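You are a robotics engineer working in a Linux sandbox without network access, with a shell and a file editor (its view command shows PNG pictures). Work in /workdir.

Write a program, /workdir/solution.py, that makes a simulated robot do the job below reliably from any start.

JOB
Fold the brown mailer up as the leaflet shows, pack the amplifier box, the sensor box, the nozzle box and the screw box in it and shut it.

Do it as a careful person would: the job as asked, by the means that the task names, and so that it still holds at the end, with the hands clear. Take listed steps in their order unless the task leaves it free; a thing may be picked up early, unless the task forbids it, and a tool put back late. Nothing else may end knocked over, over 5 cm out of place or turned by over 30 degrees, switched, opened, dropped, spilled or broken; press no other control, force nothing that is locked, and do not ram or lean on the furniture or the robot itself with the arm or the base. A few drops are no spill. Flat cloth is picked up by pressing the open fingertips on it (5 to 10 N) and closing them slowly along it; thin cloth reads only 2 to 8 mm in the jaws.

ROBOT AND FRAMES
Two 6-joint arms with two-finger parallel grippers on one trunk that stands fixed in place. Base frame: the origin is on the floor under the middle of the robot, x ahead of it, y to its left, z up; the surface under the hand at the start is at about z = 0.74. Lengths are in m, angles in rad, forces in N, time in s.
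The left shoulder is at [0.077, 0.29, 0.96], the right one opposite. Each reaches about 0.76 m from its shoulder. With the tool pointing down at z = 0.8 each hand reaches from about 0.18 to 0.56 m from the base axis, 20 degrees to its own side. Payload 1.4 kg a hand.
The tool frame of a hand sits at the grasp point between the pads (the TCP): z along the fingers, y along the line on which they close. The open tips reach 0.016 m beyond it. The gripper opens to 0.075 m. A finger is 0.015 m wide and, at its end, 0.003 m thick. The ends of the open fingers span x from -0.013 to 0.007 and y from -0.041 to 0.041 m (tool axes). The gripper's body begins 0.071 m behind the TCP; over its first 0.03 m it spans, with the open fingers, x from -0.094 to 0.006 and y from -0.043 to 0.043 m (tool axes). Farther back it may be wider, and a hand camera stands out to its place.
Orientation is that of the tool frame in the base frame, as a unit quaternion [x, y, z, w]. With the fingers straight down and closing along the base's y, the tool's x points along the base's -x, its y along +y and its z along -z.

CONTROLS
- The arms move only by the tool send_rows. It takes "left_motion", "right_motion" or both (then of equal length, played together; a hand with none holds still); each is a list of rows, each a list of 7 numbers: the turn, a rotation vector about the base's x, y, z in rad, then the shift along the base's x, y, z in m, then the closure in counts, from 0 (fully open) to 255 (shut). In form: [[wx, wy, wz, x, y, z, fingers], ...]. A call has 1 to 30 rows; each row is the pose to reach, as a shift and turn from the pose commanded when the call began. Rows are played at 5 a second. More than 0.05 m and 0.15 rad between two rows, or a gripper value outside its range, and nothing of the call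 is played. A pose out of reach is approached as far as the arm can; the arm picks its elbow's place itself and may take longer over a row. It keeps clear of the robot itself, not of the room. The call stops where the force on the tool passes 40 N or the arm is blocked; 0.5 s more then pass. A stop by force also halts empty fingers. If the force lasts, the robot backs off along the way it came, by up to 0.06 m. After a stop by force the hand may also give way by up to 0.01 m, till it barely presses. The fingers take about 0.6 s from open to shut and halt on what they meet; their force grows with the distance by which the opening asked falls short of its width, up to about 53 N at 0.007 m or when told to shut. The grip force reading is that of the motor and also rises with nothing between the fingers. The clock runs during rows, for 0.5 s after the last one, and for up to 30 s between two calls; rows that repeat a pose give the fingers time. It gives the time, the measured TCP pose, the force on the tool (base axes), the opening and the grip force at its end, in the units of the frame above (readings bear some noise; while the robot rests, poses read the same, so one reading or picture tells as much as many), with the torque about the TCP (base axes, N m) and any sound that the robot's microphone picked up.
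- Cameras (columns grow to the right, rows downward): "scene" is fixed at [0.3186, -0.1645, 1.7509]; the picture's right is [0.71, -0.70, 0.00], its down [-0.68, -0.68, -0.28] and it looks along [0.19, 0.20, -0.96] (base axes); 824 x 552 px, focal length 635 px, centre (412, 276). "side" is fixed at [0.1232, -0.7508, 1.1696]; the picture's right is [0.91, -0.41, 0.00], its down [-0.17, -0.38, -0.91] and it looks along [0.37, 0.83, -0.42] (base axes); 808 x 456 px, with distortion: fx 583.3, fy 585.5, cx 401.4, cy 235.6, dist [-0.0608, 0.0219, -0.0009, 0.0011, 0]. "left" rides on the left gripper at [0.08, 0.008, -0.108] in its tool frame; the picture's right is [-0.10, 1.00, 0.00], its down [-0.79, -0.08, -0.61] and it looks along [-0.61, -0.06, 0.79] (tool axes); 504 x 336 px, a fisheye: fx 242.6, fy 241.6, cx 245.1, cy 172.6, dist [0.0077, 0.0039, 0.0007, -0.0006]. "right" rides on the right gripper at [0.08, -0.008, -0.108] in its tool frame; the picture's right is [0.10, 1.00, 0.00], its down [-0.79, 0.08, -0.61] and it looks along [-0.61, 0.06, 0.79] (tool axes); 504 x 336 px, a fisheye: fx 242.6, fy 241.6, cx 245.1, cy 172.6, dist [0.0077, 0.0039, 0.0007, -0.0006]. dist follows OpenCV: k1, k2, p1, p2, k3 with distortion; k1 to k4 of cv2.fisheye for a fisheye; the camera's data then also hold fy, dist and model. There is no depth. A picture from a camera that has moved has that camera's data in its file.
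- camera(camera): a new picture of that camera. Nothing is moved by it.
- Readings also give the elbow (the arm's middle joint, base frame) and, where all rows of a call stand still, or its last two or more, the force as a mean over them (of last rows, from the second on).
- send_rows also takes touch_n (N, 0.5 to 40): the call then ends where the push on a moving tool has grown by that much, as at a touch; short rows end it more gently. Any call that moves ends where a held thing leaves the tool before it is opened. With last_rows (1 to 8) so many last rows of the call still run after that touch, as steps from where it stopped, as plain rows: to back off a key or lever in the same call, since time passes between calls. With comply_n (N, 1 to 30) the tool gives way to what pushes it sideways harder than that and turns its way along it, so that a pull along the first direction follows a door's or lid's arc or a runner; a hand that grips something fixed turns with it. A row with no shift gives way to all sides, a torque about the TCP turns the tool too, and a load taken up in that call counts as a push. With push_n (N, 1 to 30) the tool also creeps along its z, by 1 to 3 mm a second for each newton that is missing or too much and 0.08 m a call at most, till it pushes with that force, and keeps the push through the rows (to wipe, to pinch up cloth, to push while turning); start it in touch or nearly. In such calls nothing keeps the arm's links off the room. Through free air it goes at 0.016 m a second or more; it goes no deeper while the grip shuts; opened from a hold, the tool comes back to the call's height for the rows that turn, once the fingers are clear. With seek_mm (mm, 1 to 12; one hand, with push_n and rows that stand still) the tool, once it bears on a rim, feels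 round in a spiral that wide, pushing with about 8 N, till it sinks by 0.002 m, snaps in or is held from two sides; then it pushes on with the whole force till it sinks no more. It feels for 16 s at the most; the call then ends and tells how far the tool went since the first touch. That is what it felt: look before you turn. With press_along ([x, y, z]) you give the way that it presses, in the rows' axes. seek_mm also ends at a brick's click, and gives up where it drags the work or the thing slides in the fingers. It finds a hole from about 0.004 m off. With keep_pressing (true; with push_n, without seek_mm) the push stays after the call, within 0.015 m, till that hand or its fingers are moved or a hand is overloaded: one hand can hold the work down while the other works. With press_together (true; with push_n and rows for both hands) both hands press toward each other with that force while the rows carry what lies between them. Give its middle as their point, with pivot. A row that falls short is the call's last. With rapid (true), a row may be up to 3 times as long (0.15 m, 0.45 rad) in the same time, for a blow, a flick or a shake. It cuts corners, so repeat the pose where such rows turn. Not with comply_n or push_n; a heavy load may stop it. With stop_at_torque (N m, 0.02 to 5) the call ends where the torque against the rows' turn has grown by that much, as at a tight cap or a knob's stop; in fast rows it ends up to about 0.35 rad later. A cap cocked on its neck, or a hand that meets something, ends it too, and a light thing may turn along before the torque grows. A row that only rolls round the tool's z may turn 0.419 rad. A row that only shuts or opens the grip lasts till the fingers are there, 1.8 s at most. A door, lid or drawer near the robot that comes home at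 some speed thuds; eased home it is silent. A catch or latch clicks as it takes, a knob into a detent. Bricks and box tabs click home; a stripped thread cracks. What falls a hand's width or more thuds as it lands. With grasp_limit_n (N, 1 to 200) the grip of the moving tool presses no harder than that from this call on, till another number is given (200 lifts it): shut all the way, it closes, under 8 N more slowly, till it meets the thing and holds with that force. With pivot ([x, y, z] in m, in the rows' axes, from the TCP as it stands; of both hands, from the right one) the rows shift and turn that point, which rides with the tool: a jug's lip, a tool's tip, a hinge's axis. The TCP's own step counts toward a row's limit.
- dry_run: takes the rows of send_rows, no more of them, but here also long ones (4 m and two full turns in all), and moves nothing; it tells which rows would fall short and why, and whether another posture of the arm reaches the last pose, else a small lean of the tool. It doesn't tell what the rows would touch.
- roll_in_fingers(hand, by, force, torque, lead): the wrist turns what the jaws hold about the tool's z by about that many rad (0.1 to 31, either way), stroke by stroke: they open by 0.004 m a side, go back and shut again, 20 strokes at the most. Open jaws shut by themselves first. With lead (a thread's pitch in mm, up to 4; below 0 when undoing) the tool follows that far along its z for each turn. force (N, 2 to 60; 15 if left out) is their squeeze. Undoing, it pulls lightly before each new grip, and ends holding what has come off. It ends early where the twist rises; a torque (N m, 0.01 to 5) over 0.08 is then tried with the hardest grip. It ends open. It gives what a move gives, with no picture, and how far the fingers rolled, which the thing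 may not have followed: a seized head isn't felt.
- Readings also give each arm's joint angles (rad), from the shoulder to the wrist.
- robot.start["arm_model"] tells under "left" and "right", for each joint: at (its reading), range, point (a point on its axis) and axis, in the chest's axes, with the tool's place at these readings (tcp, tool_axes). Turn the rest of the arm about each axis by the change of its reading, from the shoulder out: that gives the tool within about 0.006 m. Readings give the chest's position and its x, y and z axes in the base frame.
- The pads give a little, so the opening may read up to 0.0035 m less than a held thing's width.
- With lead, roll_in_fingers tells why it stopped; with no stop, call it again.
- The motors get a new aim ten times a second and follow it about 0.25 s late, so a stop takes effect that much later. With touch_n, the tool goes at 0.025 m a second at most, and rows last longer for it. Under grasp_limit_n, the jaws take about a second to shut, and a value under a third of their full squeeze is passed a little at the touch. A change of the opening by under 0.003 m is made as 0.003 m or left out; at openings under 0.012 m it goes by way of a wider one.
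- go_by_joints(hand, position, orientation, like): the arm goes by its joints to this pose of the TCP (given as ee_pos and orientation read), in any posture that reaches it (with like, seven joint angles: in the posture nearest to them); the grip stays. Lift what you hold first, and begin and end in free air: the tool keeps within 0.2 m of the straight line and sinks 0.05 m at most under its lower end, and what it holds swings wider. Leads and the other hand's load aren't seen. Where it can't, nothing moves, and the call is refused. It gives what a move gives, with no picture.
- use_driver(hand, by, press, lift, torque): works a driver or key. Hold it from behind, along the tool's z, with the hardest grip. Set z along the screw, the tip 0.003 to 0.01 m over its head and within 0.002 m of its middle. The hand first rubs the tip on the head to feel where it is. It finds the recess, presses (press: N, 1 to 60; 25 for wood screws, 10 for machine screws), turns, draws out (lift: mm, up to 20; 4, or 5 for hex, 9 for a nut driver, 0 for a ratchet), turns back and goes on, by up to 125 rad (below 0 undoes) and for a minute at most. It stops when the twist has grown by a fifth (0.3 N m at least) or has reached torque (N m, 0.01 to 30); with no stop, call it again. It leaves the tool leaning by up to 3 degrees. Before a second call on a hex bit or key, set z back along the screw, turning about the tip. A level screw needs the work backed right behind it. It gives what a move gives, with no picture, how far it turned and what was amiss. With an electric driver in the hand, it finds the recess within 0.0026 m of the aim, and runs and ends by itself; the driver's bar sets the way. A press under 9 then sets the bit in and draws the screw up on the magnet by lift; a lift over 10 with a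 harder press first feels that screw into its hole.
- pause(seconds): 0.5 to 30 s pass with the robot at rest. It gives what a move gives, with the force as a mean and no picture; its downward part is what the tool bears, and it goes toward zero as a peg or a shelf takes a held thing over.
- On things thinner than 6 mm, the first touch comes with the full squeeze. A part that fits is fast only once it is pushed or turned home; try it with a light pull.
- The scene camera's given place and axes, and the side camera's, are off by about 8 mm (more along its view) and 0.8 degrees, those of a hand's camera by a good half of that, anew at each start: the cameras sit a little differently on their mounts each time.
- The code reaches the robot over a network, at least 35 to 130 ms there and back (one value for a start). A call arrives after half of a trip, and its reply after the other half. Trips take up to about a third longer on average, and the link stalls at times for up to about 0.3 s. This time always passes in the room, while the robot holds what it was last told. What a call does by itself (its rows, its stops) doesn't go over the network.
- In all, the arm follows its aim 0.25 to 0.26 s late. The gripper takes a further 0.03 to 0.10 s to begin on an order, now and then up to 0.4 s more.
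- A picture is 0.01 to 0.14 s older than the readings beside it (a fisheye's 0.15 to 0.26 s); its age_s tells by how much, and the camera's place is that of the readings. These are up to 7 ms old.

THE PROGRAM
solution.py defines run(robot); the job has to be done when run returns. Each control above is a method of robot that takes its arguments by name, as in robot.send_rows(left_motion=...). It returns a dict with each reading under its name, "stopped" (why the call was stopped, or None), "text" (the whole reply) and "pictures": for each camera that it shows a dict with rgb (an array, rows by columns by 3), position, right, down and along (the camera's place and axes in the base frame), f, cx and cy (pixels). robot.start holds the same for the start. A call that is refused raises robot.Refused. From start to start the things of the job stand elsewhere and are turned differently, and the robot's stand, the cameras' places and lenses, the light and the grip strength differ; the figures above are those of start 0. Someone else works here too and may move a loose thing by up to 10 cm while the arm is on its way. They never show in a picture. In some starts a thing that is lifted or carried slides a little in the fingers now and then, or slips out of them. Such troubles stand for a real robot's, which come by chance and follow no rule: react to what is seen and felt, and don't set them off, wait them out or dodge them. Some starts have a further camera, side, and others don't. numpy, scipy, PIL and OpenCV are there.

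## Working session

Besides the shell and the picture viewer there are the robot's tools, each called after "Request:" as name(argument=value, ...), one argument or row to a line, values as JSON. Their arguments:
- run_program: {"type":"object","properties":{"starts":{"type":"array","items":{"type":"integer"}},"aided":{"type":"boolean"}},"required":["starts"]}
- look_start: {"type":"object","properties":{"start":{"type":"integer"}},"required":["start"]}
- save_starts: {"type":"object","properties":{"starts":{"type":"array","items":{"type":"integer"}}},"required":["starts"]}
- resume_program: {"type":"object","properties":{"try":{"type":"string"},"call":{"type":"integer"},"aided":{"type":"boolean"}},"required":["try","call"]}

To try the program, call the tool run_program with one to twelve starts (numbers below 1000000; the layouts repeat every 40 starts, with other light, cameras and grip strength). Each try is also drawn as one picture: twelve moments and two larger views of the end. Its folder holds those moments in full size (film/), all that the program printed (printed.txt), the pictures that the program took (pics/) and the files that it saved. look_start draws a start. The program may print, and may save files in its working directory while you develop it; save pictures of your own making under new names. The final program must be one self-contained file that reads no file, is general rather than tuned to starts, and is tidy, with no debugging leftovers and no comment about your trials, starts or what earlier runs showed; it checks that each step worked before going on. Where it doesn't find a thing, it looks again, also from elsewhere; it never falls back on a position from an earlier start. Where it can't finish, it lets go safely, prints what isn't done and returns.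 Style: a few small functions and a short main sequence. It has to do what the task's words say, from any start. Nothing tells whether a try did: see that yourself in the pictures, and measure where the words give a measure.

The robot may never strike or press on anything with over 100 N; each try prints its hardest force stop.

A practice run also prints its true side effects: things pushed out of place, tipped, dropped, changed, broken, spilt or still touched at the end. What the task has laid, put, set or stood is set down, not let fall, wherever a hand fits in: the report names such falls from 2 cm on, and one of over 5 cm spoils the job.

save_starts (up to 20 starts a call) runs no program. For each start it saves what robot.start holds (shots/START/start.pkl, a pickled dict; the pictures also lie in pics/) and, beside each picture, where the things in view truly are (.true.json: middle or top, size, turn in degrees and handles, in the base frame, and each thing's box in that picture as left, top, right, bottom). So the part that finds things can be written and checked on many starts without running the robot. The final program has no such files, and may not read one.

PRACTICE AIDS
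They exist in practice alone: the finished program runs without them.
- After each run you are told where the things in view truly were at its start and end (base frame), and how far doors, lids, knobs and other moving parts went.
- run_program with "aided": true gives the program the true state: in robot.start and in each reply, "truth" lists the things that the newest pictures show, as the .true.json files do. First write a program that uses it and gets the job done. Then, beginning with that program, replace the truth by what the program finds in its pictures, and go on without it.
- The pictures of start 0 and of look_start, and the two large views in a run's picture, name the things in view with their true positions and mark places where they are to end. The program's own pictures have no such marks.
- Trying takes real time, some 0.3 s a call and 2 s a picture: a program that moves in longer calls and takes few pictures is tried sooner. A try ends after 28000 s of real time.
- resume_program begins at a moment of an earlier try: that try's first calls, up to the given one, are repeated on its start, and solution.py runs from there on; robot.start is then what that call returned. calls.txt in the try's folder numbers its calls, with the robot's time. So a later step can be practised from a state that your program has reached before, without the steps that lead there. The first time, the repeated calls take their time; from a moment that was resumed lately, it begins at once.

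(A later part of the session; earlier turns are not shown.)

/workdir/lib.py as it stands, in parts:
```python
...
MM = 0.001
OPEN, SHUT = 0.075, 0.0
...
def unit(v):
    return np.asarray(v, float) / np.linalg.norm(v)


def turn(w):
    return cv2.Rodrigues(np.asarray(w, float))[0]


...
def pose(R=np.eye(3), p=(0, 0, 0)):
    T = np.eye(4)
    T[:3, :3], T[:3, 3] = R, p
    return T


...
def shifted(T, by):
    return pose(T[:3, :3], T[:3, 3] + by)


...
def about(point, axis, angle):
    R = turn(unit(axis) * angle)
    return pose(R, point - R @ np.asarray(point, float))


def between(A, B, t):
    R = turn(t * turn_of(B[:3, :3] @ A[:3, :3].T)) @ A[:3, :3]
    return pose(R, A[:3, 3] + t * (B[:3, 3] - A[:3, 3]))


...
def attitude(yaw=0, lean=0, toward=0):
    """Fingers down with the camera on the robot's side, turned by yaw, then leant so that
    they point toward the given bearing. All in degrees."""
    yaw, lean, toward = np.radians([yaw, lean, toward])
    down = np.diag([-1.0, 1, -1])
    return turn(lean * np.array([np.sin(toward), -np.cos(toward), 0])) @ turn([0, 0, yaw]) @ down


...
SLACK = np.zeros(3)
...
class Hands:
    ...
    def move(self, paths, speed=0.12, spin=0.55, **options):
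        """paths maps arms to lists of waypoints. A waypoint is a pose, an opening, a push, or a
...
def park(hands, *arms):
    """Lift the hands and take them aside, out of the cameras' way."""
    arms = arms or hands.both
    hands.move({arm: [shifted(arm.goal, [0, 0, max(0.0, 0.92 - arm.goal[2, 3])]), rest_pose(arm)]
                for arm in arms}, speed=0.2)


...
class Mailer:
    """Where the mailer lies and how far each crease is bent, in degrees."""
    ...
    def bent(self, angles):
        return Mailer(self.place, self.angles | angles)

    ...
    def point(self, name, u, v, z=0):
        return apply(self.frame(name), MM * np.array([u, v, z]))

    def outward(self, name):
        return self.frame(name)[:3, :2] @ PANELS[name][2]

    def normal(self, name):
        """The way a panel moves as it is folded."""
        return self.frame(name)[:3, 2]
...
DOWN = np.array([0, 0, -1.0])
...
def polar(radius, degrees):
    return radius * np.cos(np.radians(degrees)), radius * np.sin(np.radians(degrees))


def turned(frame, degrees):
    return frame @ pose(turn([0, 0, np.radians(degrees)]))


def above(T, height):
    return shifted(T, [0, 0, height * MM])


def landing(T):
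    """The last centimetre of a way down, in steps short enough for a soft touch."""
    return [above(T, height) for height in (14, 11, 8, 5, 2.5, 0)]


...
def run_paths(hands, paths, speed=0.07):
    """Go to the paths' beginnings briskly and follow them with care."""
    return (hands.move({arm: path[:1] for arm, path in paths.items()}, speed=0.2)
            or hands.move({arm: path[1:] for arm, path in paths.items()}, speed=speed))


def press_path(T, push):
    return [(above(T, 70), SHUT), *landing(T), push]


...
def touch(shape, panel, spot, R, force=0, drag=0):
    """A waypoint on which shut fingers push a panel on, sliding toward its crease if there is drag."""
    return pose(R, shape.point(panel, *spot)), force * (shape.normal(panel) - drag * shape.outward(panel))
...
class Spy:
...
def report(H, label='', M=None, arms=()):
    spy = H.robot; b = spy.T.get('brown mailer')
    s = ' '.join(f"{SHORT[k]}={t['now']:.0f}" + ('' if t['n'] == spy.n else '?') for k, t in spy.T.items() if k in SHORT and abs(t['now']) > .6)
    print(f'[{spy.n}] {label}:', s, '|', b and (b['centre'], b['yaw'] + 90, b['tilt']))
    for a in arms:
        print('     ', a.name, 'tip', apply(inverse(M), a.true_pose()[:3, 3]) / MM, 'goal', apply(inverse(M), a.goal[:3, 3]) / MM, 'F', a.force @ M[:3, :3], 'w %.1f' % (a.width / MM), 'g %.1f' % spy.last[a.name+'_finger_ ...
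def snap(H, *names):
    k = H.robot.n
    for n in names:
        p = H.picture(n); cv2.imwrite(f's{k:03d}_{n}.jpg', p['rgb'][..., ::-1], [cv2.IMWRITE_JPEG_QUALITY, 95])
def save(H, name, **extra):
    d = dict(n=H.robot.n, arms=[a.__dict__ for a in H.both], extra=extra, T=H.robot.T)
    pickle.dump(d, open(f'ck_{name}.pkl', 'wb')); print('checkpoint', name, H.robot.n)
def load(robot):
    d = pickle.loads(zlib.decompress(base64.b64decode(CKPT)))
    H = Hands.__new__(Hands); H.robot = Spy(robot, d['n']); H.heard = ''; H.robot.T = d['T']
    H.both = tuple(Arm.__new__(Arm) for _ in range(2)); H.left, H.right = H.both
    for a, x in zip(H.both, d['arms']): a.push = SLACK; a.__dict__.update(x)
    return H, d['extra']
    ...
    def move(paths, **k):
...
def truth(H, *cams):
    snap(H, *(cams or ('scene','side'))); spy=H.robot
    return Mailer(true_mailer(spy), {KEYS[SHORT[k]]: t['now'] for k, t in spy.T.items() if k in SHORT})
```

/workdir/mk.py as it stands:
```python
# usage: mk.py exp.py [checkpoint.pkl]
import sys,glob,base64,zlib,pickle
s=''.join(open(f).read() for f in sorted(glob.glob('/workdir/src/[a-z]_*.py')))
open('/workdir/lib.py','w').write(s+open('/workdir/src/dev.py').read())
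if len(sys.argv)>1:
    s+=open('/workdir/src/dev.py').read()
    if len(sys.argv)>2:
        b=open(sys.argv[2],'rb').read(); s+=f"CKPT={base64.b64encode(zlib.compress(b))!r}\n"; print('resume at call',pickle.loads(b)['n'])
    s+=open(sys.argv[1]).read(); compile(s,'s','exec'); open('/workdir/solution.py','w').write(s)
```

View /workdir/v/m.png

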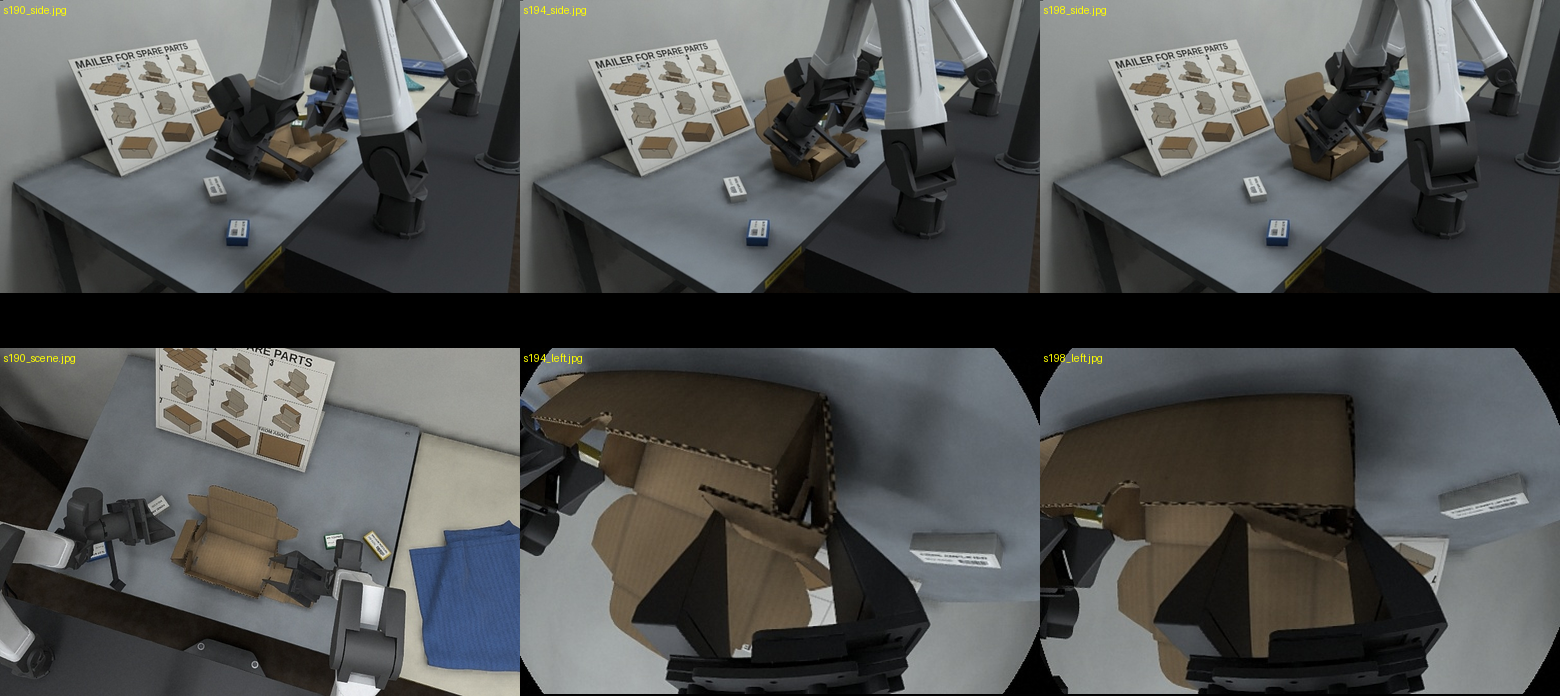

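```bash
cd /workdir; awk '/^def run\(robot\)/{f=1} f' runs/046_start8/solution.py; cat runs/046_start8/printed.txt | cut -c1-200; awk '/^def run\(robot\)/{f=1} f' runs/047_start8/solution.py;  awk '/^def run\(robot\)/{f=1} f' runs/050_start8/solution.py
```

```text
def run(robot):
    H,X=load(robot); L,R=H.both; cam=X['cam']; m=truth(H); m=m.bent({'back':80,'lid':10,'flap':1})
    lid,fr=R,L; W=turned(m.place,-90*lid.side); v=0
    att=lambda a,lean: W[:3,:3]@attitude(0,lean,-90*a.side)
    u=m.place[:3,0]
    Rp=W[:3,:3]@attitude(0,10,0)
    G=pose(Rp,m.point('flap',238,0,1.5))
    st=lambda phi,r,lean,F=0,mu=0: touch(m.bent({'front':phi}),'front',(-54-r,-30*lid.side),att(fr,lean),F,mu)
    H.move({lid:[(above(G@pose(p=[0,0,-.05]),20),OPEN)],fr:[(st(25,110,60)[0],SHUT)]},speed=.2)
    H.move({lid:[G,SHUT,G,about(G[:3,3],m.place[:3,1],.1)@above(G,60)]}); 
    H.move({fr:[st(3,80,60),st(4,42,60)]},speed=.08)
    H.move({lid:[above(G,4),.03,OPEN,G@pose(p=[0,0,-.06])]}); snap(H,'side'); report(H,'propped',W,[L])
    T=pose(W[:3,:3]@attitude(0,28,0),m.point('floor',12,10*lid.side,4))
    H.move({lid:[(above(T,215),SHUT),above(T,25)]})
    H.move({lid:[above(T,20),above(T,17),*landing(T),16*DOWN-2*u]},speed=.07); snap(H,'side'); report(H,'held',W,[L,R])
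    for S in ([st(10,44,60,3),st(20,46,60,6),st(35,47,60,7),st(50,47,60,7.5)],[st(70,47,60,7.5),st(90,47,60,7.5),st(110,47,60,7.5)],[st(125,47,58,8),st(140,47,55,9)]):
        H.move({fr:S},speed=.07); snap(H,'side'); report(H,'fold',W,[L,R])
    H.move({fr:[st(125,47,58,2),st(100,47,60,0),st(70,55,60,0),st(50,100,60,0)]},speed=.1)
    H.move({lid:[SLACK,above(T,215)]}); park(H); snap(H,'side','scene'); report(H,'done',W)
    save(H,'F',M=m.place,cam=cam)
[89] propped: B=77 lid=11 | ([0.442, 0.083, 0.751], 267.0, 10)
      left tip [29.3 96.3  6.5] goal [30.  96.   2.9] F [ 5.4  2.2 -1.9] w 0.0 g 39.5 rot 0.9
[92] held: F=14 B=77 Ro=1 lid=11 | ([0.442, 0.083, 0.745], 267.0, 4)
      left tip [29.7 96.5  5.7] goal [30.  96.   2.9] F [ 4.7  3.4 -1. ] w 0.0 g 38.9 rot 0.7
      right tip [-15.  -10.3   3.8] goal [-10. -12.   4.] F [-1.5 -3.7 18.3] w 0.0 g 39.5 rot 0.5
[94] fold: Lo=1 F=45 B=77 Ro=1 lid=11 | ([0.442, 0.082, 0.747], 267.0, 5)
      left tip [30.1 79.6 35. ] goal [30.  85.4 36.5] F [ 12.3   8.7 -10.5] w 0.0 g 39.2 rot 1.7
      right tip [-15.3 -10.1   4.3] goal [-10. -12.   4.] F [-1.8 -2.8 20.4] w 0.0 g 39.4 rot 0.5
[96] fold: F=118 B=76 Ro=1 lid=10 | ([0.443, 0.08, 0.741], 265.0, 0)
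      left tip [24.7 32.7 38.4] goal [30.  39.3 46.2] F [ 7.2  6.1 -2.2] w 0.0 g 39.0 rot 1.1
      right tip [-14.6 -12.2   0.9] goal [-10. -12.   4.] F [-1.1 -1.  20. ] w 0.0 g 39.5 rot 0.4
[98] fold: Lfe=-6 F=138 B=76 Rfe=-6 lid=10 | ([0.443, 0.08, 0.741], 265.0, 0)
      left tip [23.4 19.9 27.2] goal [30.  19.  32.9] F [8.1 6.5 3.4] w 0.0 g 39.2 rot 1.6
      right tip [-14.6 -12.2   0.9] goal [-10. -12.   4.] F [-0.4 -0.5 19.7] w 0.0 g 38.5 rot 0.4
[103] done: Lfe=-1? F=70 B=76? Rfe=-1 lid=10? | ([0.443, 0.08, 0.741], 265.0, 0)
checkpoint F 103
def run(robot):
    H,X=load(robot); L,R=H.both; cam=X['cam']; m=truth(H); m=m.bent({'back':76,'lid':10,'flap':1})
    lid=R; s=lid.side
    def grip(m): return pose(m.place[:3,:3]@attitude(-90*s,25,-90*s),m.point('flap',238,s*30,1.5))
    G=grip(m); goal=Mailer(flat(.385,0,0),m.angles)
    H.move({lid:[(above(G@pose(p=[0,0,-.05]),20),OPEN)]},speed=.2)
    H.move({lid:[G,SHUT,G,above(G,45),*[above(grip(Mailer(between(m.place,goal.place,t),m.angles)),45) for t in (.33,.66,1)],above(grip(goal),3),.03,OPEN,grip(goal)@pose(p=[0,0,-.07])]})
    park(H); m=truth(H); report(H,'turned'); W=m.place
    save(H,'turn',M=m.place,cam=cam)
    for arm in H.both:
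        s=arm.side; hold=H.other(arm)
        T=at(W,-5,-s*35,4,0,35,90*s)
        H.move({hold:[(above(T,130),SHUT)]},speed=.2); H.move({hold:[above(T,20),*landing(T),10*DOWN]},speed=.08)
        for name,e,atts in (('front ear',-1,[(-80,30,-45),(-60,30,-60),(-30,30,-80),(0,30,-90),(0,25,-100),(0,25,-110)]),('back ear',1,[(0,45,-100),(0,50,-95),(0,50,-90),(-15,50,-80),(-35,45,-65),(-55,40,-55)])):
            P=[touch(m.bent({(name,s):a}),(name,s),(e*(54+22),s*128),W[:3,:3]@attitude(y*s,l,t*s),f) for a,f,(y,l,t) in zip((-25,25,60,90,120,145),(0,2,2.5,2.5,2.5,2.5),atts)]
            out=np.array([0,s*.06,.05])
            H.move({arm:[(shifted(P[0][0],out+[0,0,.04]),SHUT),shifted(P[0][0],out),P[0]]},speed=.15)
            H.move({arm:P[1:]},speed=.08); snap(H,'scene',arm.name); report(H,name,W,[arm])
            H.move({arm:[(P[-2][0],SLACK),P[-3][0],shifted(P[-4][0],[0,s*.02,0]),shifted(P[-4][0],out+[0,s*.02,.04])]},speed=.12)
        H.move({hold:[SLACK,above(T,130)]}); park(H)
    m=truth(H); report(H,'ears')
    save(H,'ears',M=m.place,cam=cam)
def run(robot):
    H,X=load(robot); L,R=H.both; cam=X['cam']; m=Mailer(X['M'],{'front':70,'back':78,'lid':10}); W=m.place
    for arm in H.both:
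        s=arm.side; hold=H.other(arm)
        T=at(W,5,0,4,70*s,42,70*s)
        H.move({hold:[(aside(W,T,-s),SHUT),above(T,110),above(T,30)]},speed=.2); H.move({hold:[above(T,20),*landing(T),15*DOWN]},speed=.08)
        for name,e,atts in (('front ear',-1,[(-80,45,-80)]*6),('back ear',1,[(0,55,-90),(0,55,-90),(0,58,-80),(0,58,-65),(-40,54,-52),(-50,46,-48)])):
            P=[touch(m.bent({(name,s):a}),(name,s),(e*(54+22),s*132),W[:3,:3]@attitude(y*s,l,t*s),f) for a,f,(y,l,t) in zip((-42,25,60,90,120,145),(0,2,2.5,2.5,2.5,2.5),atts)]
            H.move({arm:[(aside(W,P[0][0],s,200,110),SHUT),aside(W,P[0][0],s,165,50),P[0]]},speed=.15)
            H.move({arm:P[1:3]},speed=.08); snap(H,'scene'); report(H,name,W,[arm])
            H.move({arm:P[3:]},speed=.08); snap(H,'scene',arm.name); report(H,name,W,[arm])
            H.move({arm:[(P[-2][0],SLACK),P[-3][0],aside(W,P[-3][0],s,135,40),aside(W,P[-3][0],s,200,110)]},speed=.12)
        H.move({hold:[SLACK,above(T,110),aside(W,T,-s)]},speed=.2)
    park(H); m=truth(H); report(H,'ears')
    save(H,'ears',M=m.place,cam=cam)
```

```bash
cd /workdir; cat > exp.py <<'E'
def run(robot):
    H,X=load(robot); L,R=H.both; cam=X['cam']; m=truth(H); m=m.bent({'back':76,'lid':10,'flap':1})
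    lid,fr=R,L; W=turned(m.place,-90*lid.side); v=0
    att=lambda a,lean: W[:3,:3]@attitude(0,lean,-90*a.side)
    u=m.place[:3,0]
    st=lambda phi,r,lean,F=0,mu=0: touch(m.bent({'front':phi}),'front',(-54-r,-30*lid.side),att(fr,lean),F,mu)
    T=pose(W[:3,:3]@attitude(0,28,0),m.point('floor',12,10*lid.side,4))
    H.move({lid:[(above(T,215),SHUT),above(T,25)],fr:[(st(40,110,60)[0],SHUT)]})
    H.move({lid:[above(T,20),above(T,17),*landing(T),12*DOWN]},speed=.07)
    H.move({fr:[st(45,50,60),st(70,47,60,3),st(90,47,60,5),st(110,47,55,6,.2),st(130,47,40,7,.45)]},speed=.07); snap(H,'side'); report(H,'130',W,[L,R])
    H.move({lid:[SLACK,above(T,215)]}); park(H,lid)
    for S in ([st(140,47,30,10,.45),st(148,47,22,13,.4)],[st(156,47,18,16,.3)],[st(164,47,15,19,.2)],[st(172,47,12,24,.15)],[st(178,47,12,28,.1)]):
        H.move({fr:S},speed=.04); snap(H,'side','scene'); report(H,'flat',W,[L])
    H.move({fr:[st(160,47,18,5,.3),st(140,47,30,2,.4),st(120,47,45,0),st(95,55,55,0),st(70,70,60,0),st(50,110,60,0)]},speed=.08)
    park(H); snap(H,'side','scene'); report(H,'done',W)
E
python3 mk.py exp.py runs/046_start8/ck_F.pkl
```

```text
resume at call 103
```

Request:
resume_program(
  try="046_start8",
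  call=103,
  aided=true,
)

```text
start 8: the program ran to its end; ended at 206 s after 28 calls; force stops 0; side effects: none; picture: runs/058_start8/film.png
truly, at the start (base frame, m): brown mailer middle [0.401, 0.007, 0.741], turned -88.0 degrees; amplifier box middle [0.462, 0.265, 0.749], turned 133.0 degrees; brown mailer inside top [0.405, 0.007, 0.743], turned -88.0 degrees; sensor box middle [0.324, 0.325, 0.749], turned 123.0 degrees; nozzle box middle [0.532, -0.334, 0.749], turned -128.0 degrees; screw box middle [0.513, -0.239, 0.749], turned -66.0 degrees; brown mailer left front ear middle [0.315, 0.118, 0.741], turned to -0.0 degrees (shut 90.0, open 0.0); brown mailer left wall top middle [0.396, 0.162, 0.741], turned to 0.0 degrees (shut 90.0, open 0.0); brown mailer left inner wall middle [0.395, 0.194, 0.741], turned to 0.0 degrees (shut 90.0, open 0.0); brown mailer left outer wall middle [0.397, 0.13, 0.741], turned to -0.0 degrees (shut 90.0, open 0.0); brown mailer front wall middle [0.318, 0.005, 0.741], turned to 0.0 degrees (shut 90.0, open 0.0); brown mailer left back ear middle [0.479, 0.123, 0.741], turned to 0.0 degrees (shut 90.0, open 0.0); brown mailer back wall middle [0.484, 0.01, 0.741], turned to -0.0 degrees (shut 90.0, open 0.0); blue t-shirt middle [0.478, -0.602, 0.73], its own corners (two of the hem, then the upper outer ends) [[0.555, -0.418, 0.722], [0.627, -0.493, 0.722], [0.454, -0.602, 0.733], [0.508, -0.618, 0.729]], the middle of its top edge [0.684, -0.715, 0.732], 29% lying open; brown mailer right front ear middle [0.322, -0.109, 0.741], turned to -0.0 degrees (shut 90.0, open 0.0); brown mailer left lid wing middle [0.562, 0.115, 0.741], turned to 0.0 degrees (shut 90.0, open 0.0)
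truly, at the end (base frame, m): brown mailer middle [0.439, 0.061, 0.741], turned 173.0 degrees; amplifier box middle [0.466, 0.239, 0.749], turned 142.0 degrees; brown mailer inside top [0.438, 0.057, 0.743], turned 173.0 degrees; sensor box middle [0.324, 0.325, 0.749], turned 123.0 degrees; nozzle box middle [0.532, -0.334, 0.749], turned -128.0 degrees; screw box middle [0.515, -0.232, 0.749], turned -66.0 degrees; brown mailer right front ear middle [0.335, 0.136, 0.769], turned to -15.3 degrees (shut 90.0, open 0.0); blue t-shirt middle [0.478, -0.602, 0.73], its own corners (two of the hem, then the upper outer ends) [[0.555, -0.418, 0.722], [0.627, -0.493, 0.722], [0.454, -0.602, 0.733], [0.508, -0.618, 0.729]], the middle of its top edge [0.684, -0.715, 0.732], 29% lying open; brown mailer right inner wall middle [0.253, 0.085, 0.742], turned to -0.0 degrees (shut 90.0, open 0.0); brown mailer right wall top middle [0.285, 0.08, 0.742], turned to 0.0 degrees (shut 90.0, open 0.0); brown mailer front wall middle [0.446, 0.115, 0.77], turned to 87.5 degrees (shut 90.0, open 0.0); brown mailer right outer wall middle [0.317, 0.076, 0.742], turned to 0.0 degrees (shut 90.0, open 0.0); spare lead coupler middle [0.238, 0.848, 0.807], turned 0.0 degrees
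truly, parts that move: brown mailer left front ear turns from 90 (shut) to 0 (open) degrees: -0 at the start, -29.6 to -0 on the way, -15.3 at the end; brown mailer left wall top turns from 90 (shut) to 0 (open) degrees: 0 at the start, -0.2 to 0 on the way, -0.1 at the end; brown mailer left inner wall turns from 90 (shut) to 0 (open) degrees: 0 at the start, 0 to 0.1 on the way, 0.1 at the end; brown mailer left outer wall turns from 90 (shut) to 0 (open) degrees: -0 at the start, -0 to 0.2 on the way, 0 at the end; brown mailer front wall turns from 90 (shut) to 0 (open) degrees: 0 at the start, 0 to 150.1 on the way, 87.5 at the end; brown mailer left back ear turns from 90 (shut) to 0 (open) degrees: 0 at the start, -0.3 to 0 on the way, -0.3 at the end; brown mailer back wall turns from 90 (shut) to 0 (open) degrees: -0 at the start, -0 to 74.4 on the way, 74 at the end; brown mailer right front ear turns from 90 (shut) to 0 (open) degrees: -0 at the start, -29.6 to -0 on the way, -15.3 at the end
[110] 130: Lfe=-3 F=136 B=74 Rfe=-3 lid=10 | ([0.443, 0.08, 0.741], 265.0, 0)
      left tip [25.2 23.3 30.1] goal [30.  24.9 38.5] F [2.9 2.1 1.7] w 0.0 g 39.6 rot 0.9
      right tip [-13.7 -13.3   1. ] goal [-10. -12.   4.] F [ 1.2  1.4 14.9] w 0.0 g 38.9 rot 0.5
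[115] flat: Lfe=-10 F=142 B=74 Rfe=-10 lid=10 | ([0.443, 0.079, 0.741], 265.0, 0)
      left tip [23.6 19.7 21.8] goal [30.  14.9 27.7] F [-9.7  6.8 15. ] w 0.0 g 39.2 rot 1.7
[118] flat: Lfe=-16 F=145 B=74 Rfe=-16 lid=10 | ([0.443, 0.079, 0.741], 265.0, 0)
      left tip [24.  18.1 19.9] goal [30.  11.7 22. ] F [-7.7  5.8 17.7] w 0.0 g 38.9 rot 1.5
[121] flat: Lfe=-22 F=147 B=74 Rfe=-22 lid=10 | ([0.443, 0.079, 0.741], 265.0, 0)
      left tip [24.6 17.3 18.3] goal [30.   9.2 15.9] F [-1.9  4.6 21.6] w 0.0 g 39.5 rot 1.5
[124] flat: Lfe=-30 F=150 B=74 Rfe=-30 lid=10 | ([0.443, 0.079, 0.741], 265.0, 0)
      left tip [21.7 16.8 13. ] goal [30.   7.7  9.5] F [ 5.6  0.8 29.8] w 0.0 g 39.5 rot 2.3
  STOP 125 send_rows stopped in row 2 (left hand): the arm was blocked (hand on something outside); the commanded pose is now the measured one
  TXT 125 ['stopped in row 2 (left hand): the arm was blocked (hand on something outside); the commanded pose is now the measured one']
[127] flat: Lfe=-18 F=141 B=74 Rfe=-18 lid=10 | ([0.437, 0.07, 0.741], 265.0, 0)
      left tip [19.  13.2 23.8] goal [19.  13.2 23.8] F [-0.   0.4  4.5] w 0.0 g 39.0 rot 0.0
[131] done: Lfe=-15? F=88 B=74? Rfe=-15 lid=10? | ([0.439, 0.061, 0.741], 263.0, 0)
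```

```bash
cd /workdir
cat > exp.py <<'E'
def run(robot):
    H,X=load(robot); L,R=H.both; cam=X['cam']; m=truth(H); m=m.bent({'back':76,'lid':10,'flap':1})
    lid,fr=R,L; W=turned(m.place,-90*lid.side); v=0
    att=lambda a,lean: W[:3,:3]@attitude(0,lean,-90*a.side)
    u=m.place[:3,0]
    st=lambda phi,r,lean,F=0,mu=0: touch(m.bent({'front':phi}),'front',(-54-r,-30*lid.side),att(fr,lean),F,mu)
    T=pose(W[:3,:3]@attitude(0,28,0),m.point('floor',12,10*lid.side,4))
    H.move({lid:[(above(T,215),SHUT),above(T,25)],fr:[(st(40,110,60)[0],SHUT)]})
    H.move({lid:[above(T,20),above(T,17),*landing(T),12*DOWN]},speed=.07)
    def F(): snap(H,'side'); t=H.robot.T['front wall']; return t['now'], t['n']==H.robot.n
    for hold in (0,0,0,30,90):
        H.move({fr:[st(45,50,60),st(70,47,60,3),st(90,47,60,5),st(110,47,55,6,.2),st(133,47,45,7,.3)]},speed=.07); a=F()
        for _ in range(hold//30): H.robot.pause(seconds=30)
        b=F() if hold else None
        H.move({fr:[st(115,47,55,1),st(95,47,60,0),st(70,47,60,0),st(45,50,60)]},speed=.05); c=F()
        H.robot.pause(seconds=20); print(hold,a,b,c,F())
E
python3 mk.py exp.py runs/046_start8/ck_F.pkl
```

```text
resume at call 103
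```

Request:
resume_program(
  try="046_start8",
  call=103,
  aided=true,
)

```text
start 8: the program ran to its end; ended at 435 s after 41 calls; force stops 0; side effects: parcel is still touched; picture: runs/059_start8/film.png
truly, at the start (base frame, m): brown mailer middle [0.401, 0.007, 0.741], turned -88.0 degrees; amplifier box middle [0.462, 0.265, 0.749], turned 133.0 degrees; brown mailer inside top [0.405, 0.007, 0.743], turned -88.0 degrees; sensor box middle [0.324, 0.325, 0.749], turned 123.0 degrees; nozzle box middle [0.532, -0.334, 0.749], turned -128.0 degrees; screw box middle [0.513, -0.239, 0.749], turned -66.0 degrees; brown mailer left front ear middle [0.315, 0.118, 0.741], turned to -0.0 degrees (shut 90.0, open 0.0); brown mailer left wall top middle [0.396, 0.162, 0.741], turned to 0.0 degrees (shut 90.0, open 0.0); brown mailer left inner wall middle [0.395, 0.194, 0.741], turned to 0.0 degrees (shut 90.0, open 0.0); brown mailer left outer wall middle [0.397, 0.13, 0.741], turned to -0.0 degrees (shut 90.0, open 0.0); brown mailer front wall middle [0.318, 0.005, 0.741], turned to 0.0 degrees (shut 90.0, open 0.0); brown mailer left back ear middle [0.479, 0.123, 0.741], turned to 0.0 degrees (shut 90.0, open 0.0); brown mailer back wall middle [0.484, 0.01, 0.741], turned to -0.0 degrees (shut 90.0, open 0.0); blue t-shirt middle [0.478, -0.602, 0.73], its own corners (two of the hem, then the upper outer ends) [[0.555, -0.418, 0.722], [0.627, -0.493, 0.722], [0.454, -0.602, 0.733], [0.508, -0.618, 0.729]], the middle of its top edge [0.684, -0.715, 0.732], 29% lying open; brown mailer right front ear middle [0.322, -0.109, 0.741], turned to -0.0 degrees (shut 90.0, open 0.0); brown mailer left lid wing middle [0.562, 0.115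, 0.741], turned to 0.0 degrees (shut 90.0, open 0.0)
truly, at the end (base frame, m): brown mailer middle [0.443, 0.079, 0.741], turned 175.0 degrees; amplifier box middle [0.466, 0.239, 0.749], turned 142.0 degrees; brown mailer inside top [0.443, 0.075, 0.743], turned 175.0 degrees; sensor box middle [0.324, 0.325, 0.749], turned 123.0 degrees; nozzle box middle [0.532, -0.334, 0.749], turned -128.0 degrees; screw box middle [0.515, -0.232, 0.749], turned -66.0 degrees; brown mailer back wall middle [0.438, 0.017, 0.77], turned to 74.3 degrees (shut 90.0, open 0.0); brown mailer front wall middle [0.449, 0.137, 0.77], turned to 80.7 degrees (shut 90.0, open 0.0); brown mailer left front ear middle [0.562, 0.127, 0.769], turned to -1.0 degrees (shut 90.0, open 0.0); brown mailer lid middle [0.436, 0.004, 0.85], turned to 10.0 degrees (shut 90.0, open 0.0); brown mailer right back ear middle [0.325, 0.028, 0.768], turned to -0.2 degrees (shut 90.0, open 0.0); brown mailer right outer wall middle [0.321, 0.091, 0.742], turned to 0.0 degrees (shut 90.0, open 0.0); brown mailer right front ear middle [0.336, 0.148, 0.769], turned to -1.0 degrees (shut 90.0, open 0.0); brown mailer left back ear middle [0.551, 0.007, 0.768], turned to -0.2 degrees (shut 90.0, open 0.0); brown mailer right lid wing middle [0.334, 0.014, 0.85], turned to 0.1 degrees (shut 90.0, open 0.0); brown mailer left outer wall middle [0.565, 0.068, 0.742], turned to 0.0 degrees (shut 90.0, open 0.0)
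truly, parts that move: brown mailer left front ear turns from 90 (shut) to 0 (open) degrees: -0 at the start, -3.9 to -0 on the way, -1 at the end; brown mailer left wall top turns from 90 (shut) to 0 (open) degrees: 0 at the start, -0.2 to 0 on the way, -0.1 at the end; brown mailer left inner wall turns from 90 (shut) to 0 (open) degrees: 0 at the start, 0 to 0 on the way, 0 at the end; brown mailer left outer wall turns from 90 (shut) to 0 (open) degrees: -0 at the start, -0 to 0.1 on the way, 0 at the end; brown mailer front wall turns from 90 (shut) to 0 (open) degrees: 0 at the start, 0 to 136.6 on the way, 80.7 at the end; brown mailer left back ear turns from 90 (shut) to 0 (open) degrees: 0 at the start, -0.3 to 0 on the way, -0.2 at the end; brown mailer back wall turns from 90 (shut) to 0 (open) degrees: -0 at the start, -0 to 74.4 on the way, 74.3 at the end; brown mailer right front ear turns from 90 (shut) to 0 (open) degrees: -0 at the start, -3.9 to -0 on the way, -1 at the end
0 (136.6, True) None (73.4, True) (73.3, True)
0 (136.6, True) None (75.2, True) (75.2, True)
0 (136.5, True) None (76.9, True) (76.9, True)
30 (136.2, True) (136.5, True) (80.6, True) (80.6, True)
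90 (136.3, True) (136.5, True) (80.7, True) (80.7, True)
```

```bash
cd /workdir
cat runs/056_start8/printed.txt | cut -c1-200 | head -12; grep -n "lift\|wp" runs/052_start8/printed.txt | cut -c1-200 | head
cat > exp.py <<'E'
def edge_lift(R, side, shapes, panel, spot, crease, squeeze):
    def hand(shape, out=0.0):
        return pose(R, shape.point(panel, *spot) + out * MM * shape.outward(panel) - R[:, 1] * side * OPEN / 2)
    first, inward = shapes[0], -shapes[0].outward(panel)
    path = [(above(hand(first, 7), 50), OPEN), *landing(hand(first, 7)), 3 * DOWN,
            (hand(first), 0.6 * squeeze * inward + 3 * DOWN), (hand(first, -2), squeeze * inward + 2 * DOWN)]
    path += [(hand(shape, -2), squeeze * unit((crease - shape.point(panel, *spot)) * [1, 1, 0.6])) for shape in shapes[1:]]
    return path + [SLACK, hand(shapes[3], 25)]
def run(robot):
    H,X=load(robot); L,R=H.both; cam=X['cam']; m=Mailer(X['M'])
    lid,fr=R,L; W=turned(m.place,-90*lid.side); v=0
    att=lambda a,lean: W[:3,:3]@attitude(0,lean,-90*a.side)
    u=m.place[:3,0]
    run_paths(H,{fr:press_path(pose(att(fr,58),m.point('floor',-10,v,4)),15*DOWN+5*u)})
    shapes=[m.bent({'back':min(a*.3,5),'lid':a-min(a*.3,5),'flap':min(a*.3,7)}) for a in [0,3,7,12,18,24,30,36,40]]
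    hinge=m.point('back',54,v,1.5)
    P=edge_lift(att(lid,7),lid.side,shapes,'flap',(270,0),hinge,10.5)
    run_paths(H,{lid:P[:10]}); H.move({lid:P[10:]},speed=.1); snap(H,'right'); report(H,'released',W)
    Rr=att(lid,60); up=-lid.side*Rr[:,1]
    jaw=lambda uu: pose(Rr,m.point('floor',uu,0,6)+up*.0275)
    H.move({lid:[(above(jaw(290),45),.055),above(jaw(290),15)],fr:[15*DOWN]}); H.move({lid:[jaw(290)]},speed=.03); report(H,'down',W,[R])
    H.move({lid:[jaw(242)]},speed=.05); snap(H,'side'); report(H,'under',W,[R])
    def swing(b,l,f=1):
        s=m.bent({'back':b,'lid':l}); return pose(att(lid,90-b-l),s.point('flap',237,0,1.5)),f*(3*s.normal('flap')+2*s.outward('flap'))
    H.move({lid:[(swing(8,12,0)[0]@pose(turn([-lid.side*0,0,0])),.015),SHUT,swing(10,14,0)]},speed=.08); snap(H,'side'); report(H,'pinched',W,[R])
    H.move({lid:[swing(20,12),swing(35,6),swing(50,2)]},speed=.1); snap(H,'side'); report(H,'50',W,[R])
    H.move({lid:[swing(75,-2),swing(105,-6)]},speed=.1); snap(H,'side'); report(H,'100',W,[L,R])
    H.move({lid:[swing(80,0,0),swing(58,2,0),.05,swing(58,2,0)[0]@pose(p=[0,0,-.07])]},speed=.1); snap(H,'side'); report(H,'let go',W)
    def st(phi,r,lean,F,mu=0):
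        c,s=polar(1,phi); return pose(att(lid,lean),hinge+r*MM*(c*u-s*DOWN)),F*(-s*u-c*DOWN-mu*(c*u-s*DOWN))
    H.move({lid:[(st(35,250,50,0)[0],SHUT),st(15,170,60,0),st(30,55,60,0)],fr:[15*DOWN+4*u]},speed=.15)
    H.move({lid:[st(50,50,60,2),st(70,50,60,5),st(88,50,58,7),st(100,50,52,8),st(115,50,42,8,.2),st(132,50,30,8,.45)]},speed=.12); snap(H,'side'); report(H,'132',W,[R])
    H.move({fr:[SLACK,fr.goal@pose(p=[0,0,-.04]),fr.goal@pose(p=[0,0,-.19])]}); snap(H,'side'); report(H,'left',W,[R])
    H.move({lid:[st(140,50,27,11,.45),st(146,50,22,18,.45)]},speed=.04); H.robot.pause(seconds=20); snap(H,'side'); report(H,'flat',W,[R])
    H.move({lid:[st(138,50,27,6,.45),st(125,50,35,2,.45),st(105,52,45,0),st(80,55,55,0),st(55,90,58,0),st(40,200,55,0)]},speed=.07); park(H); snap(H,'side','scene'); report(H,'done',W)
    save(H,'B',M=m.place,cam=cam)
E
python3 mk.py exp.py runs/036_start8/ck_A.pkl
```

```text
[69] released: lid=9 | ([0.432, 0.059, 0.741], 269.0, 0)
  STOP 70 send_rows stopped in row 21 (right hand): the force on the tool passed its limit at 40 N (the readings are from after the stop); the commanded pose is now the measured one
  TXT 70 ['stopped in row 21 (right hand): the force on the tool passed its limit at 40 N (the readings are from after the stop); the commanded pose is now the measured one']
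[71] under: lid=9 | ([0.432, 0.059, 0.741], 269.0, 0)
      right tip [  -1.  -247.8   22.9] goal [  -1.  -247.8   22.9] F [-1.2 -0.5 -0.5] w 54.6 g 0.0 rot 0.0
[73] pinched: B=3 lid=19 flap=5 | ([0.432, 0.07, 0.742], 269.0, 1)
      right tip [  -1.8 -223.5   58. ] goal [   0.  -222.4   60.2] F [ 5.1 -3.4 -3.2] w 2.1 g 50.7 rot 0.3
[75] 50: F=5 B=24 lid=30 flap=-4 | ([0.431, 0.069, 0.746], 269.0, 5)
      right tip [  -0.9 -162.8  151.8] goal [  -0.  -163.   148.3] F [-4.6 -1.8 -6. ] w 2.1 g 51.5 rot 0.3
[77] 100: F=1 B=67 Ro=3 lid=31 flap=-9 | ([0.431, 0.086, 0.747], 269.0, 3)
      left tip [-2.9 -1.9  5.1] goal [-3.  -1.9  5. ] F [-0.5  0.8  2.1] w 0.0 g 40.0 rot 0.1
      right tip [ -8.9 -34.4 190.3] goal [ -0.  -28.7 182.7] F [ -7.4 -10.8  -2.7] w 2.1 g 51.4 rot 13.9
1:[155] lifted: Lfe=78 Lt=45 Li=19 Lo=21 F=60 Lbe=76 B=64 Rfe=78 Lw=1 lid=10? Rbe=77 | ([0.399, -0.003, 0.741], -3.0, 0)
resume at call 63
```

Request:
resume_program(
  try="036_start8",
  call=63,
  aided=true,
)

```text
start 8: the program ran to its end; ended at 171 s after 30 calls; force stops 0; side effects: none; picture: runs/060_start8/film.png
truly, at the start (base frame, m): brown mailer middle [0.401, 0.007, 0.741], turned -88.0 degrees; amplifier box middle [0.462, 0.265, 0.749], turned 133.0 degrees; brown mailer inside top [0.405, 0.007, 0.743], turned -88.0 degrees; sensor box middle [0.324, 0.325, 0.749], turned 123.0 degrees; nozzle box middle [0.532, -0.334, 0.749], turned -128.0 degrees; screw box middle [0.513, -0.239, 0.749], turned -66.0 degrees; brown mailer left front ear middle [0.315, 0.118, 0.741], turned to -0.0 degrees (shut 90.0, open 0.0); brown mailer left wall top middle [0.396, 0.162, 0.741], turned to 0.0 degrees (shut 90.0, open 0.0); brown mailer left inner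 wall middle [0.395, 0.194, 0.741], turned to 0.0 degrees (shut 90.0, open 0.0); brown mailer left outer wall middle [0.397, 0.13, 0.741], turned to -0.0 degrees (shut 90.0, open 0.0); brown mailer front wall middle [0.318, 0.005, 0.741], turned to 0.0 degrees (shut 90.0, open 0.0); brown mailer left back ear middle [0.479, 0.123, 0.741], turned to 0.0 degrees (shut 90.0, open 0.0); brown mailer back wall middle [0.484, 0.01, 0.741], turned to -0.0 degrees (shut 90.0, open 0.0); blue t-shirt middle [0.478, -0.602, 0.73], its own corners (two of the hem, then the upper outer ends) [[0.555, -0.418, 0.722], [0.627, -0.493, 0.722], [0.454, -0.602, 0.733], [0.508, -0.618, 0.729]], the middle of its top edge [0.684, -0.715, 0.732], 29% lying open; brown mailer right front ear middle [0.322, -0.109, 0.741], turned to -0.0 degrees (shut 90.0, open 0.0); brown mailer left lid wing middle [0.562, 0.115, 0.741], turned to 0.0 degrees (shut 90.0, open 0.0)
truly, at the end (base frame, m): brown mailer middle [0.43, 0.063, 0.741], turned 180.0 degrees; amplifier box middle [0.468, 0.269, 0.749], turned 144.0 degrees; brown mailer inside top [0.43, 0.059, 0.743], turned 180.0 degrees; sensor box middle [0.324, 0.325, 0.749], turned 123.0 degrees; nozzle box middle [0.532, -0.334, 0.749], turned -128.0 degrees; screw box middle [0.513, -0.239, 0.749], turned -66.0 degrees; brown mailer right front ear middle [0.317, 0.145, 0.742], turned to 0.2 degrees (shut 90.0, open 0.0); blue t-shirt middle [0.478, -0.602, 0.73], its own corners (two of the hem, then the upper outer ends) [[0.555, -0.418, 0.722], [0.627, -0.493, 0.722], [0.454, -0.602, 0.733], [0.508, -0.618, 0.729]], the middle of its top edge [0.684, -0.715, 0.732], 29% lying open; brown mailer front wall middle [0.431, 0.146,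 0.742], turned to 0.8 degrees (shut 90.0, open 0.0); brown mailer tuck flap middle [0.43, 0.067, 0.92], turned to 0.0 degrees (shut 90.0, open 0.0); brown mailer right lid wing middle [0.327, 0.039, 0.848], turned to 0.1 degrees (shut 90.0, open 0.0); brown mailer right inner wall middle [0.244, 0.064, 0.742], turned to -0.0 degrees (shut 90.0, open 0.0); brown mailer right wall top middle [0.275, 0.064, 0.742], turned to -0.1 degrees (shut 90.0, open 0.0); brown mailer right outer wall middle [0.308, 0.064, 0.742], turned to 0.0 degrees (shut 90.0, open 0.0); spare lead coupler middle [0.238, 0.848, 0.807], turned 0.0 degrees
truly, parts that move: brown mailer left front ear turns from 90 (shut) to 0 (open) degrees: -0 at the start, -0 to 0.4 on the way, 0.4 at the end; brown mailer left wall top turns from 90 (shut) to 0 (open) degrees: 0 at the start, -0.1 to 0 on the way, -0.1 at the end; brown mailer left inner wall turns from 90 (shut) to 0 (open) degrees: 0 at the start, 0 to 0 on the way, 0 at the end; brown mailer left outer wall turns from 90 (shut) to 0 (open) degrees: -0 at the start, -0 to 0.7 on the way, 0 at the end; brown mailer front wall turns from 90 (shut) to 0 (open) degrees: 0 at the start, 0 to 0.9 on the way, 0.8 at the end; brown mailer left back ear turns from 90 (shut) to 0 (open) degrees: 0 at the start, -74.9 to 0.3 on the way, -41.7 at the end; brown mailer back wall turns from 90 (shut) to 0 (open) degrees: -0 at the start, -0 to 161.3 on the way, 100.3 at the end; brown mailer right front ear turns from 90 (shut) to 0 (open) degrees: -0 at the start, -0 to 0.3 on the way, 0.2 at the end
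[69] released: Lo=1 lid=7 | ([0.432, 0.063, 0.741], 269.0, 0)
[71] down: Lo=1 lid=7 | ([0.432, 0.063, 0.741], 269.0, 0)
      right tip [   0.3 -276.4   30.2] goal [   0.  -276.3   29.8] F [-5.4  3.   2.4] w 54.6 g 0.0 rot 0.4
[73] under: Lo=1 lid=7 | ([0.432, 0.063, 0.741], 269.0, 0)
      right tip [  -2.  -229.3   27.5] goal [   0.  -228.3   29.8] F [ 5.6 -3.4 -2.5] w 54.6 g 0.0 rot 0.6
[75] pinched: Lo=1 B=7 lid=16 flap=1 | ([0.431, 0.063, 0.741], 269.0, 0)
      right tip [  -1.5 -223.8   56.4] goal [   0.  -225.3   62.4] F [ 4.8 -3.2 -3.2] w 2.1 g 50.6 rot 0.5
[77] 50: Lo=1 B=36 lid=22 flap=-6 | ([0.431, 0.062, 0.742], 269.0, 1)
      right tip [  -1.4 -165.6  142.4] goal [  -0.  -168.2  144.4] F [-6.  -0.5 -7.7] w 2.1 g 50.8 rot 0.4
[79] 100: Lo=1 F=1 B=85 lid=19 flap=-15 | ([0.431, 0.062, 0.742], 268.0, 0)
      left tip [-2.  10.  -4.8] goal [ 0. 10.  4.] F [ 0.3 -0.4 13.4] w 0.0 g 39.5 rot 0.8
      right tip [  1.4 -27.8 181.3] goal [ -0.  -19.4 181. ] F [-3.1 -8.9 -1.6] w 2.1 g 51.2 rot 16.4
[81] let go: Lo=1 F=1 B=37 lid=19? | ([0.431, 0.061, 0.741], 269.0, 0)
[84] 132: F=1 Lbe=-2 B=136 lid=10 Rbe=-2 | ([0.431, 0.062, 0.741], 270.0, 0)
      right tip [ -3.1 -16.4  32.4] goal [  0.  -20.5  38.7] F [-7.6 -8.1  7.3] w 0.0 g 37.7 rot 0.8
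[86] left: F=1 Lbe=-2 B=136 lid=10 Rbe=-2 | ([0.431, 0.062, 0.741], 270.0, 0)
      right tip [ -3.1 -16.9  31.4] goal [  0.  -20.5  38.7] F [-4.7 -4.8  6.4] w 0.0 g 37.6 rot 0.4
[89] flat: F=1 Lbe=-75 B=161 lid=10 Rbe=-75 | ([0.431, 0.062, 0.741], 270.0, 0)
      right tip [ -3.2 -16.   24.8] goal [  0.  -12.5  29.5] F [-2.  -4.9 20.1] w 0.0 g 38.2 rot 1.1
[93] done: F=1 Lbe=-42? B=100? lid=11? Rbe=-42? | ([0.43, 0.063, 0.741], 270.0, 0)
checkpoint B 93
```

```bash
cd /workdir
cat > exp.py <<'E'
def run(robot):
    H,X=load(robot); L,R=H.both; cam=X['cam']; m=truth(H); m=m.bent({'back':100,'lid':11,'flap':0})
    lid,fr=R,L; W=turned(m.place,-90*lid.side); v=0
    att=lambda a,lean: W[:3,:3]@attitude(0,lean,-90*a.side)
    u=m.place[:3,0]
    Rp=W[:3,:3]@attitude(0,15,0)
    G0=pose(Rp,m.point('flap',240,0,1.5)); m=m.bent({'back':78,'lid':8}); G=pose(Rp,m.point('flap',240,0,1.5))
    st=lambda phi,r,lean,F=0,mu=0: touch(m.bent({'front':phi}),'front',(-54-r,-30*lid.side),att(fr,lean),F,mu)
    H.move({lid:[(above(G0@pose(p=[0,0,-.05]),20),OPEN)],fr:[(st(25,110,60)[0],SHUT)]},speed=.2)
    H.move({lid:[G0,SHUT,G0,above(between(G0,G,.5),15),about(G[:3,3],m.place[:3,1],.1)@above(G,60)]}); m0=m; t=truth(H); report(H,'lifted',W)
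    H.move({fr:[st(3,80,60),st(4,42,60)]},speed=.08)
    H.move({lid:[above(G,4),.03,OPEN,G@pose(p=[0,0,-.06])]}); t=truth(H); report(H,'propped',W,[L])
    m=Mailer(t.place,m.angles)
    T=pose(W[:3,:3]@attitude(0,28,0),m.point('floor',8,10*lid.side,4))
    H.move({lid:[(shifted(T,[0,0,.235]-.03*u),SHUT),shifted(T,[0,0,.06]-.03*u),above(T,25)]})
    H.move({lid:[above(T,20),above(T,17),*landing(T),16*DOWN-2*u]},speed=.07); snap(H,'side'); report(H,'held',W,[L,R])
    H.move({fr:[st(10,44,60,3),st(20,46,60,6),st(35,47,60,7),st(50,47,60,7.5),st(70,47,60,7.5),st(90,47,60,7.5),st(110,47,55,7.5,.2),st(130,47,40,8,.45)]},speed=.07); snap(H,'side'); report(H,'fold',W,[L,R])
    H.move({lid:[SLACK,above(T,30),shifted(T,[0,0,.235]-.0*u)]}); park(H,lid)
    H.move({fr:[st(140,50,27,12,.45),st(147,52,20,22,.4)]},speed=.04)
    for k in range(3): snap(H,'side'); report(H,'flat',W,[L]); H.robot.pause(seconds=10)
    snap(H,'side'); report(H,'flat',W,[L])
    H.move({fr:[st(140,50,27,6,.45),st(125,50,35,2,.45),st(105,50,45,0),st(80,52,55,0),st(60,70,58,0),st(50,110,55,0)]},speed=.07)
    park(H); m=truth(H); report(H,'done',W)
    save(H,'F',M=m.place,cam=cam)
E
python3 mk.py exp.py runs/060_start8/ck_B.pkl
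```

```text
resume at call 93
```

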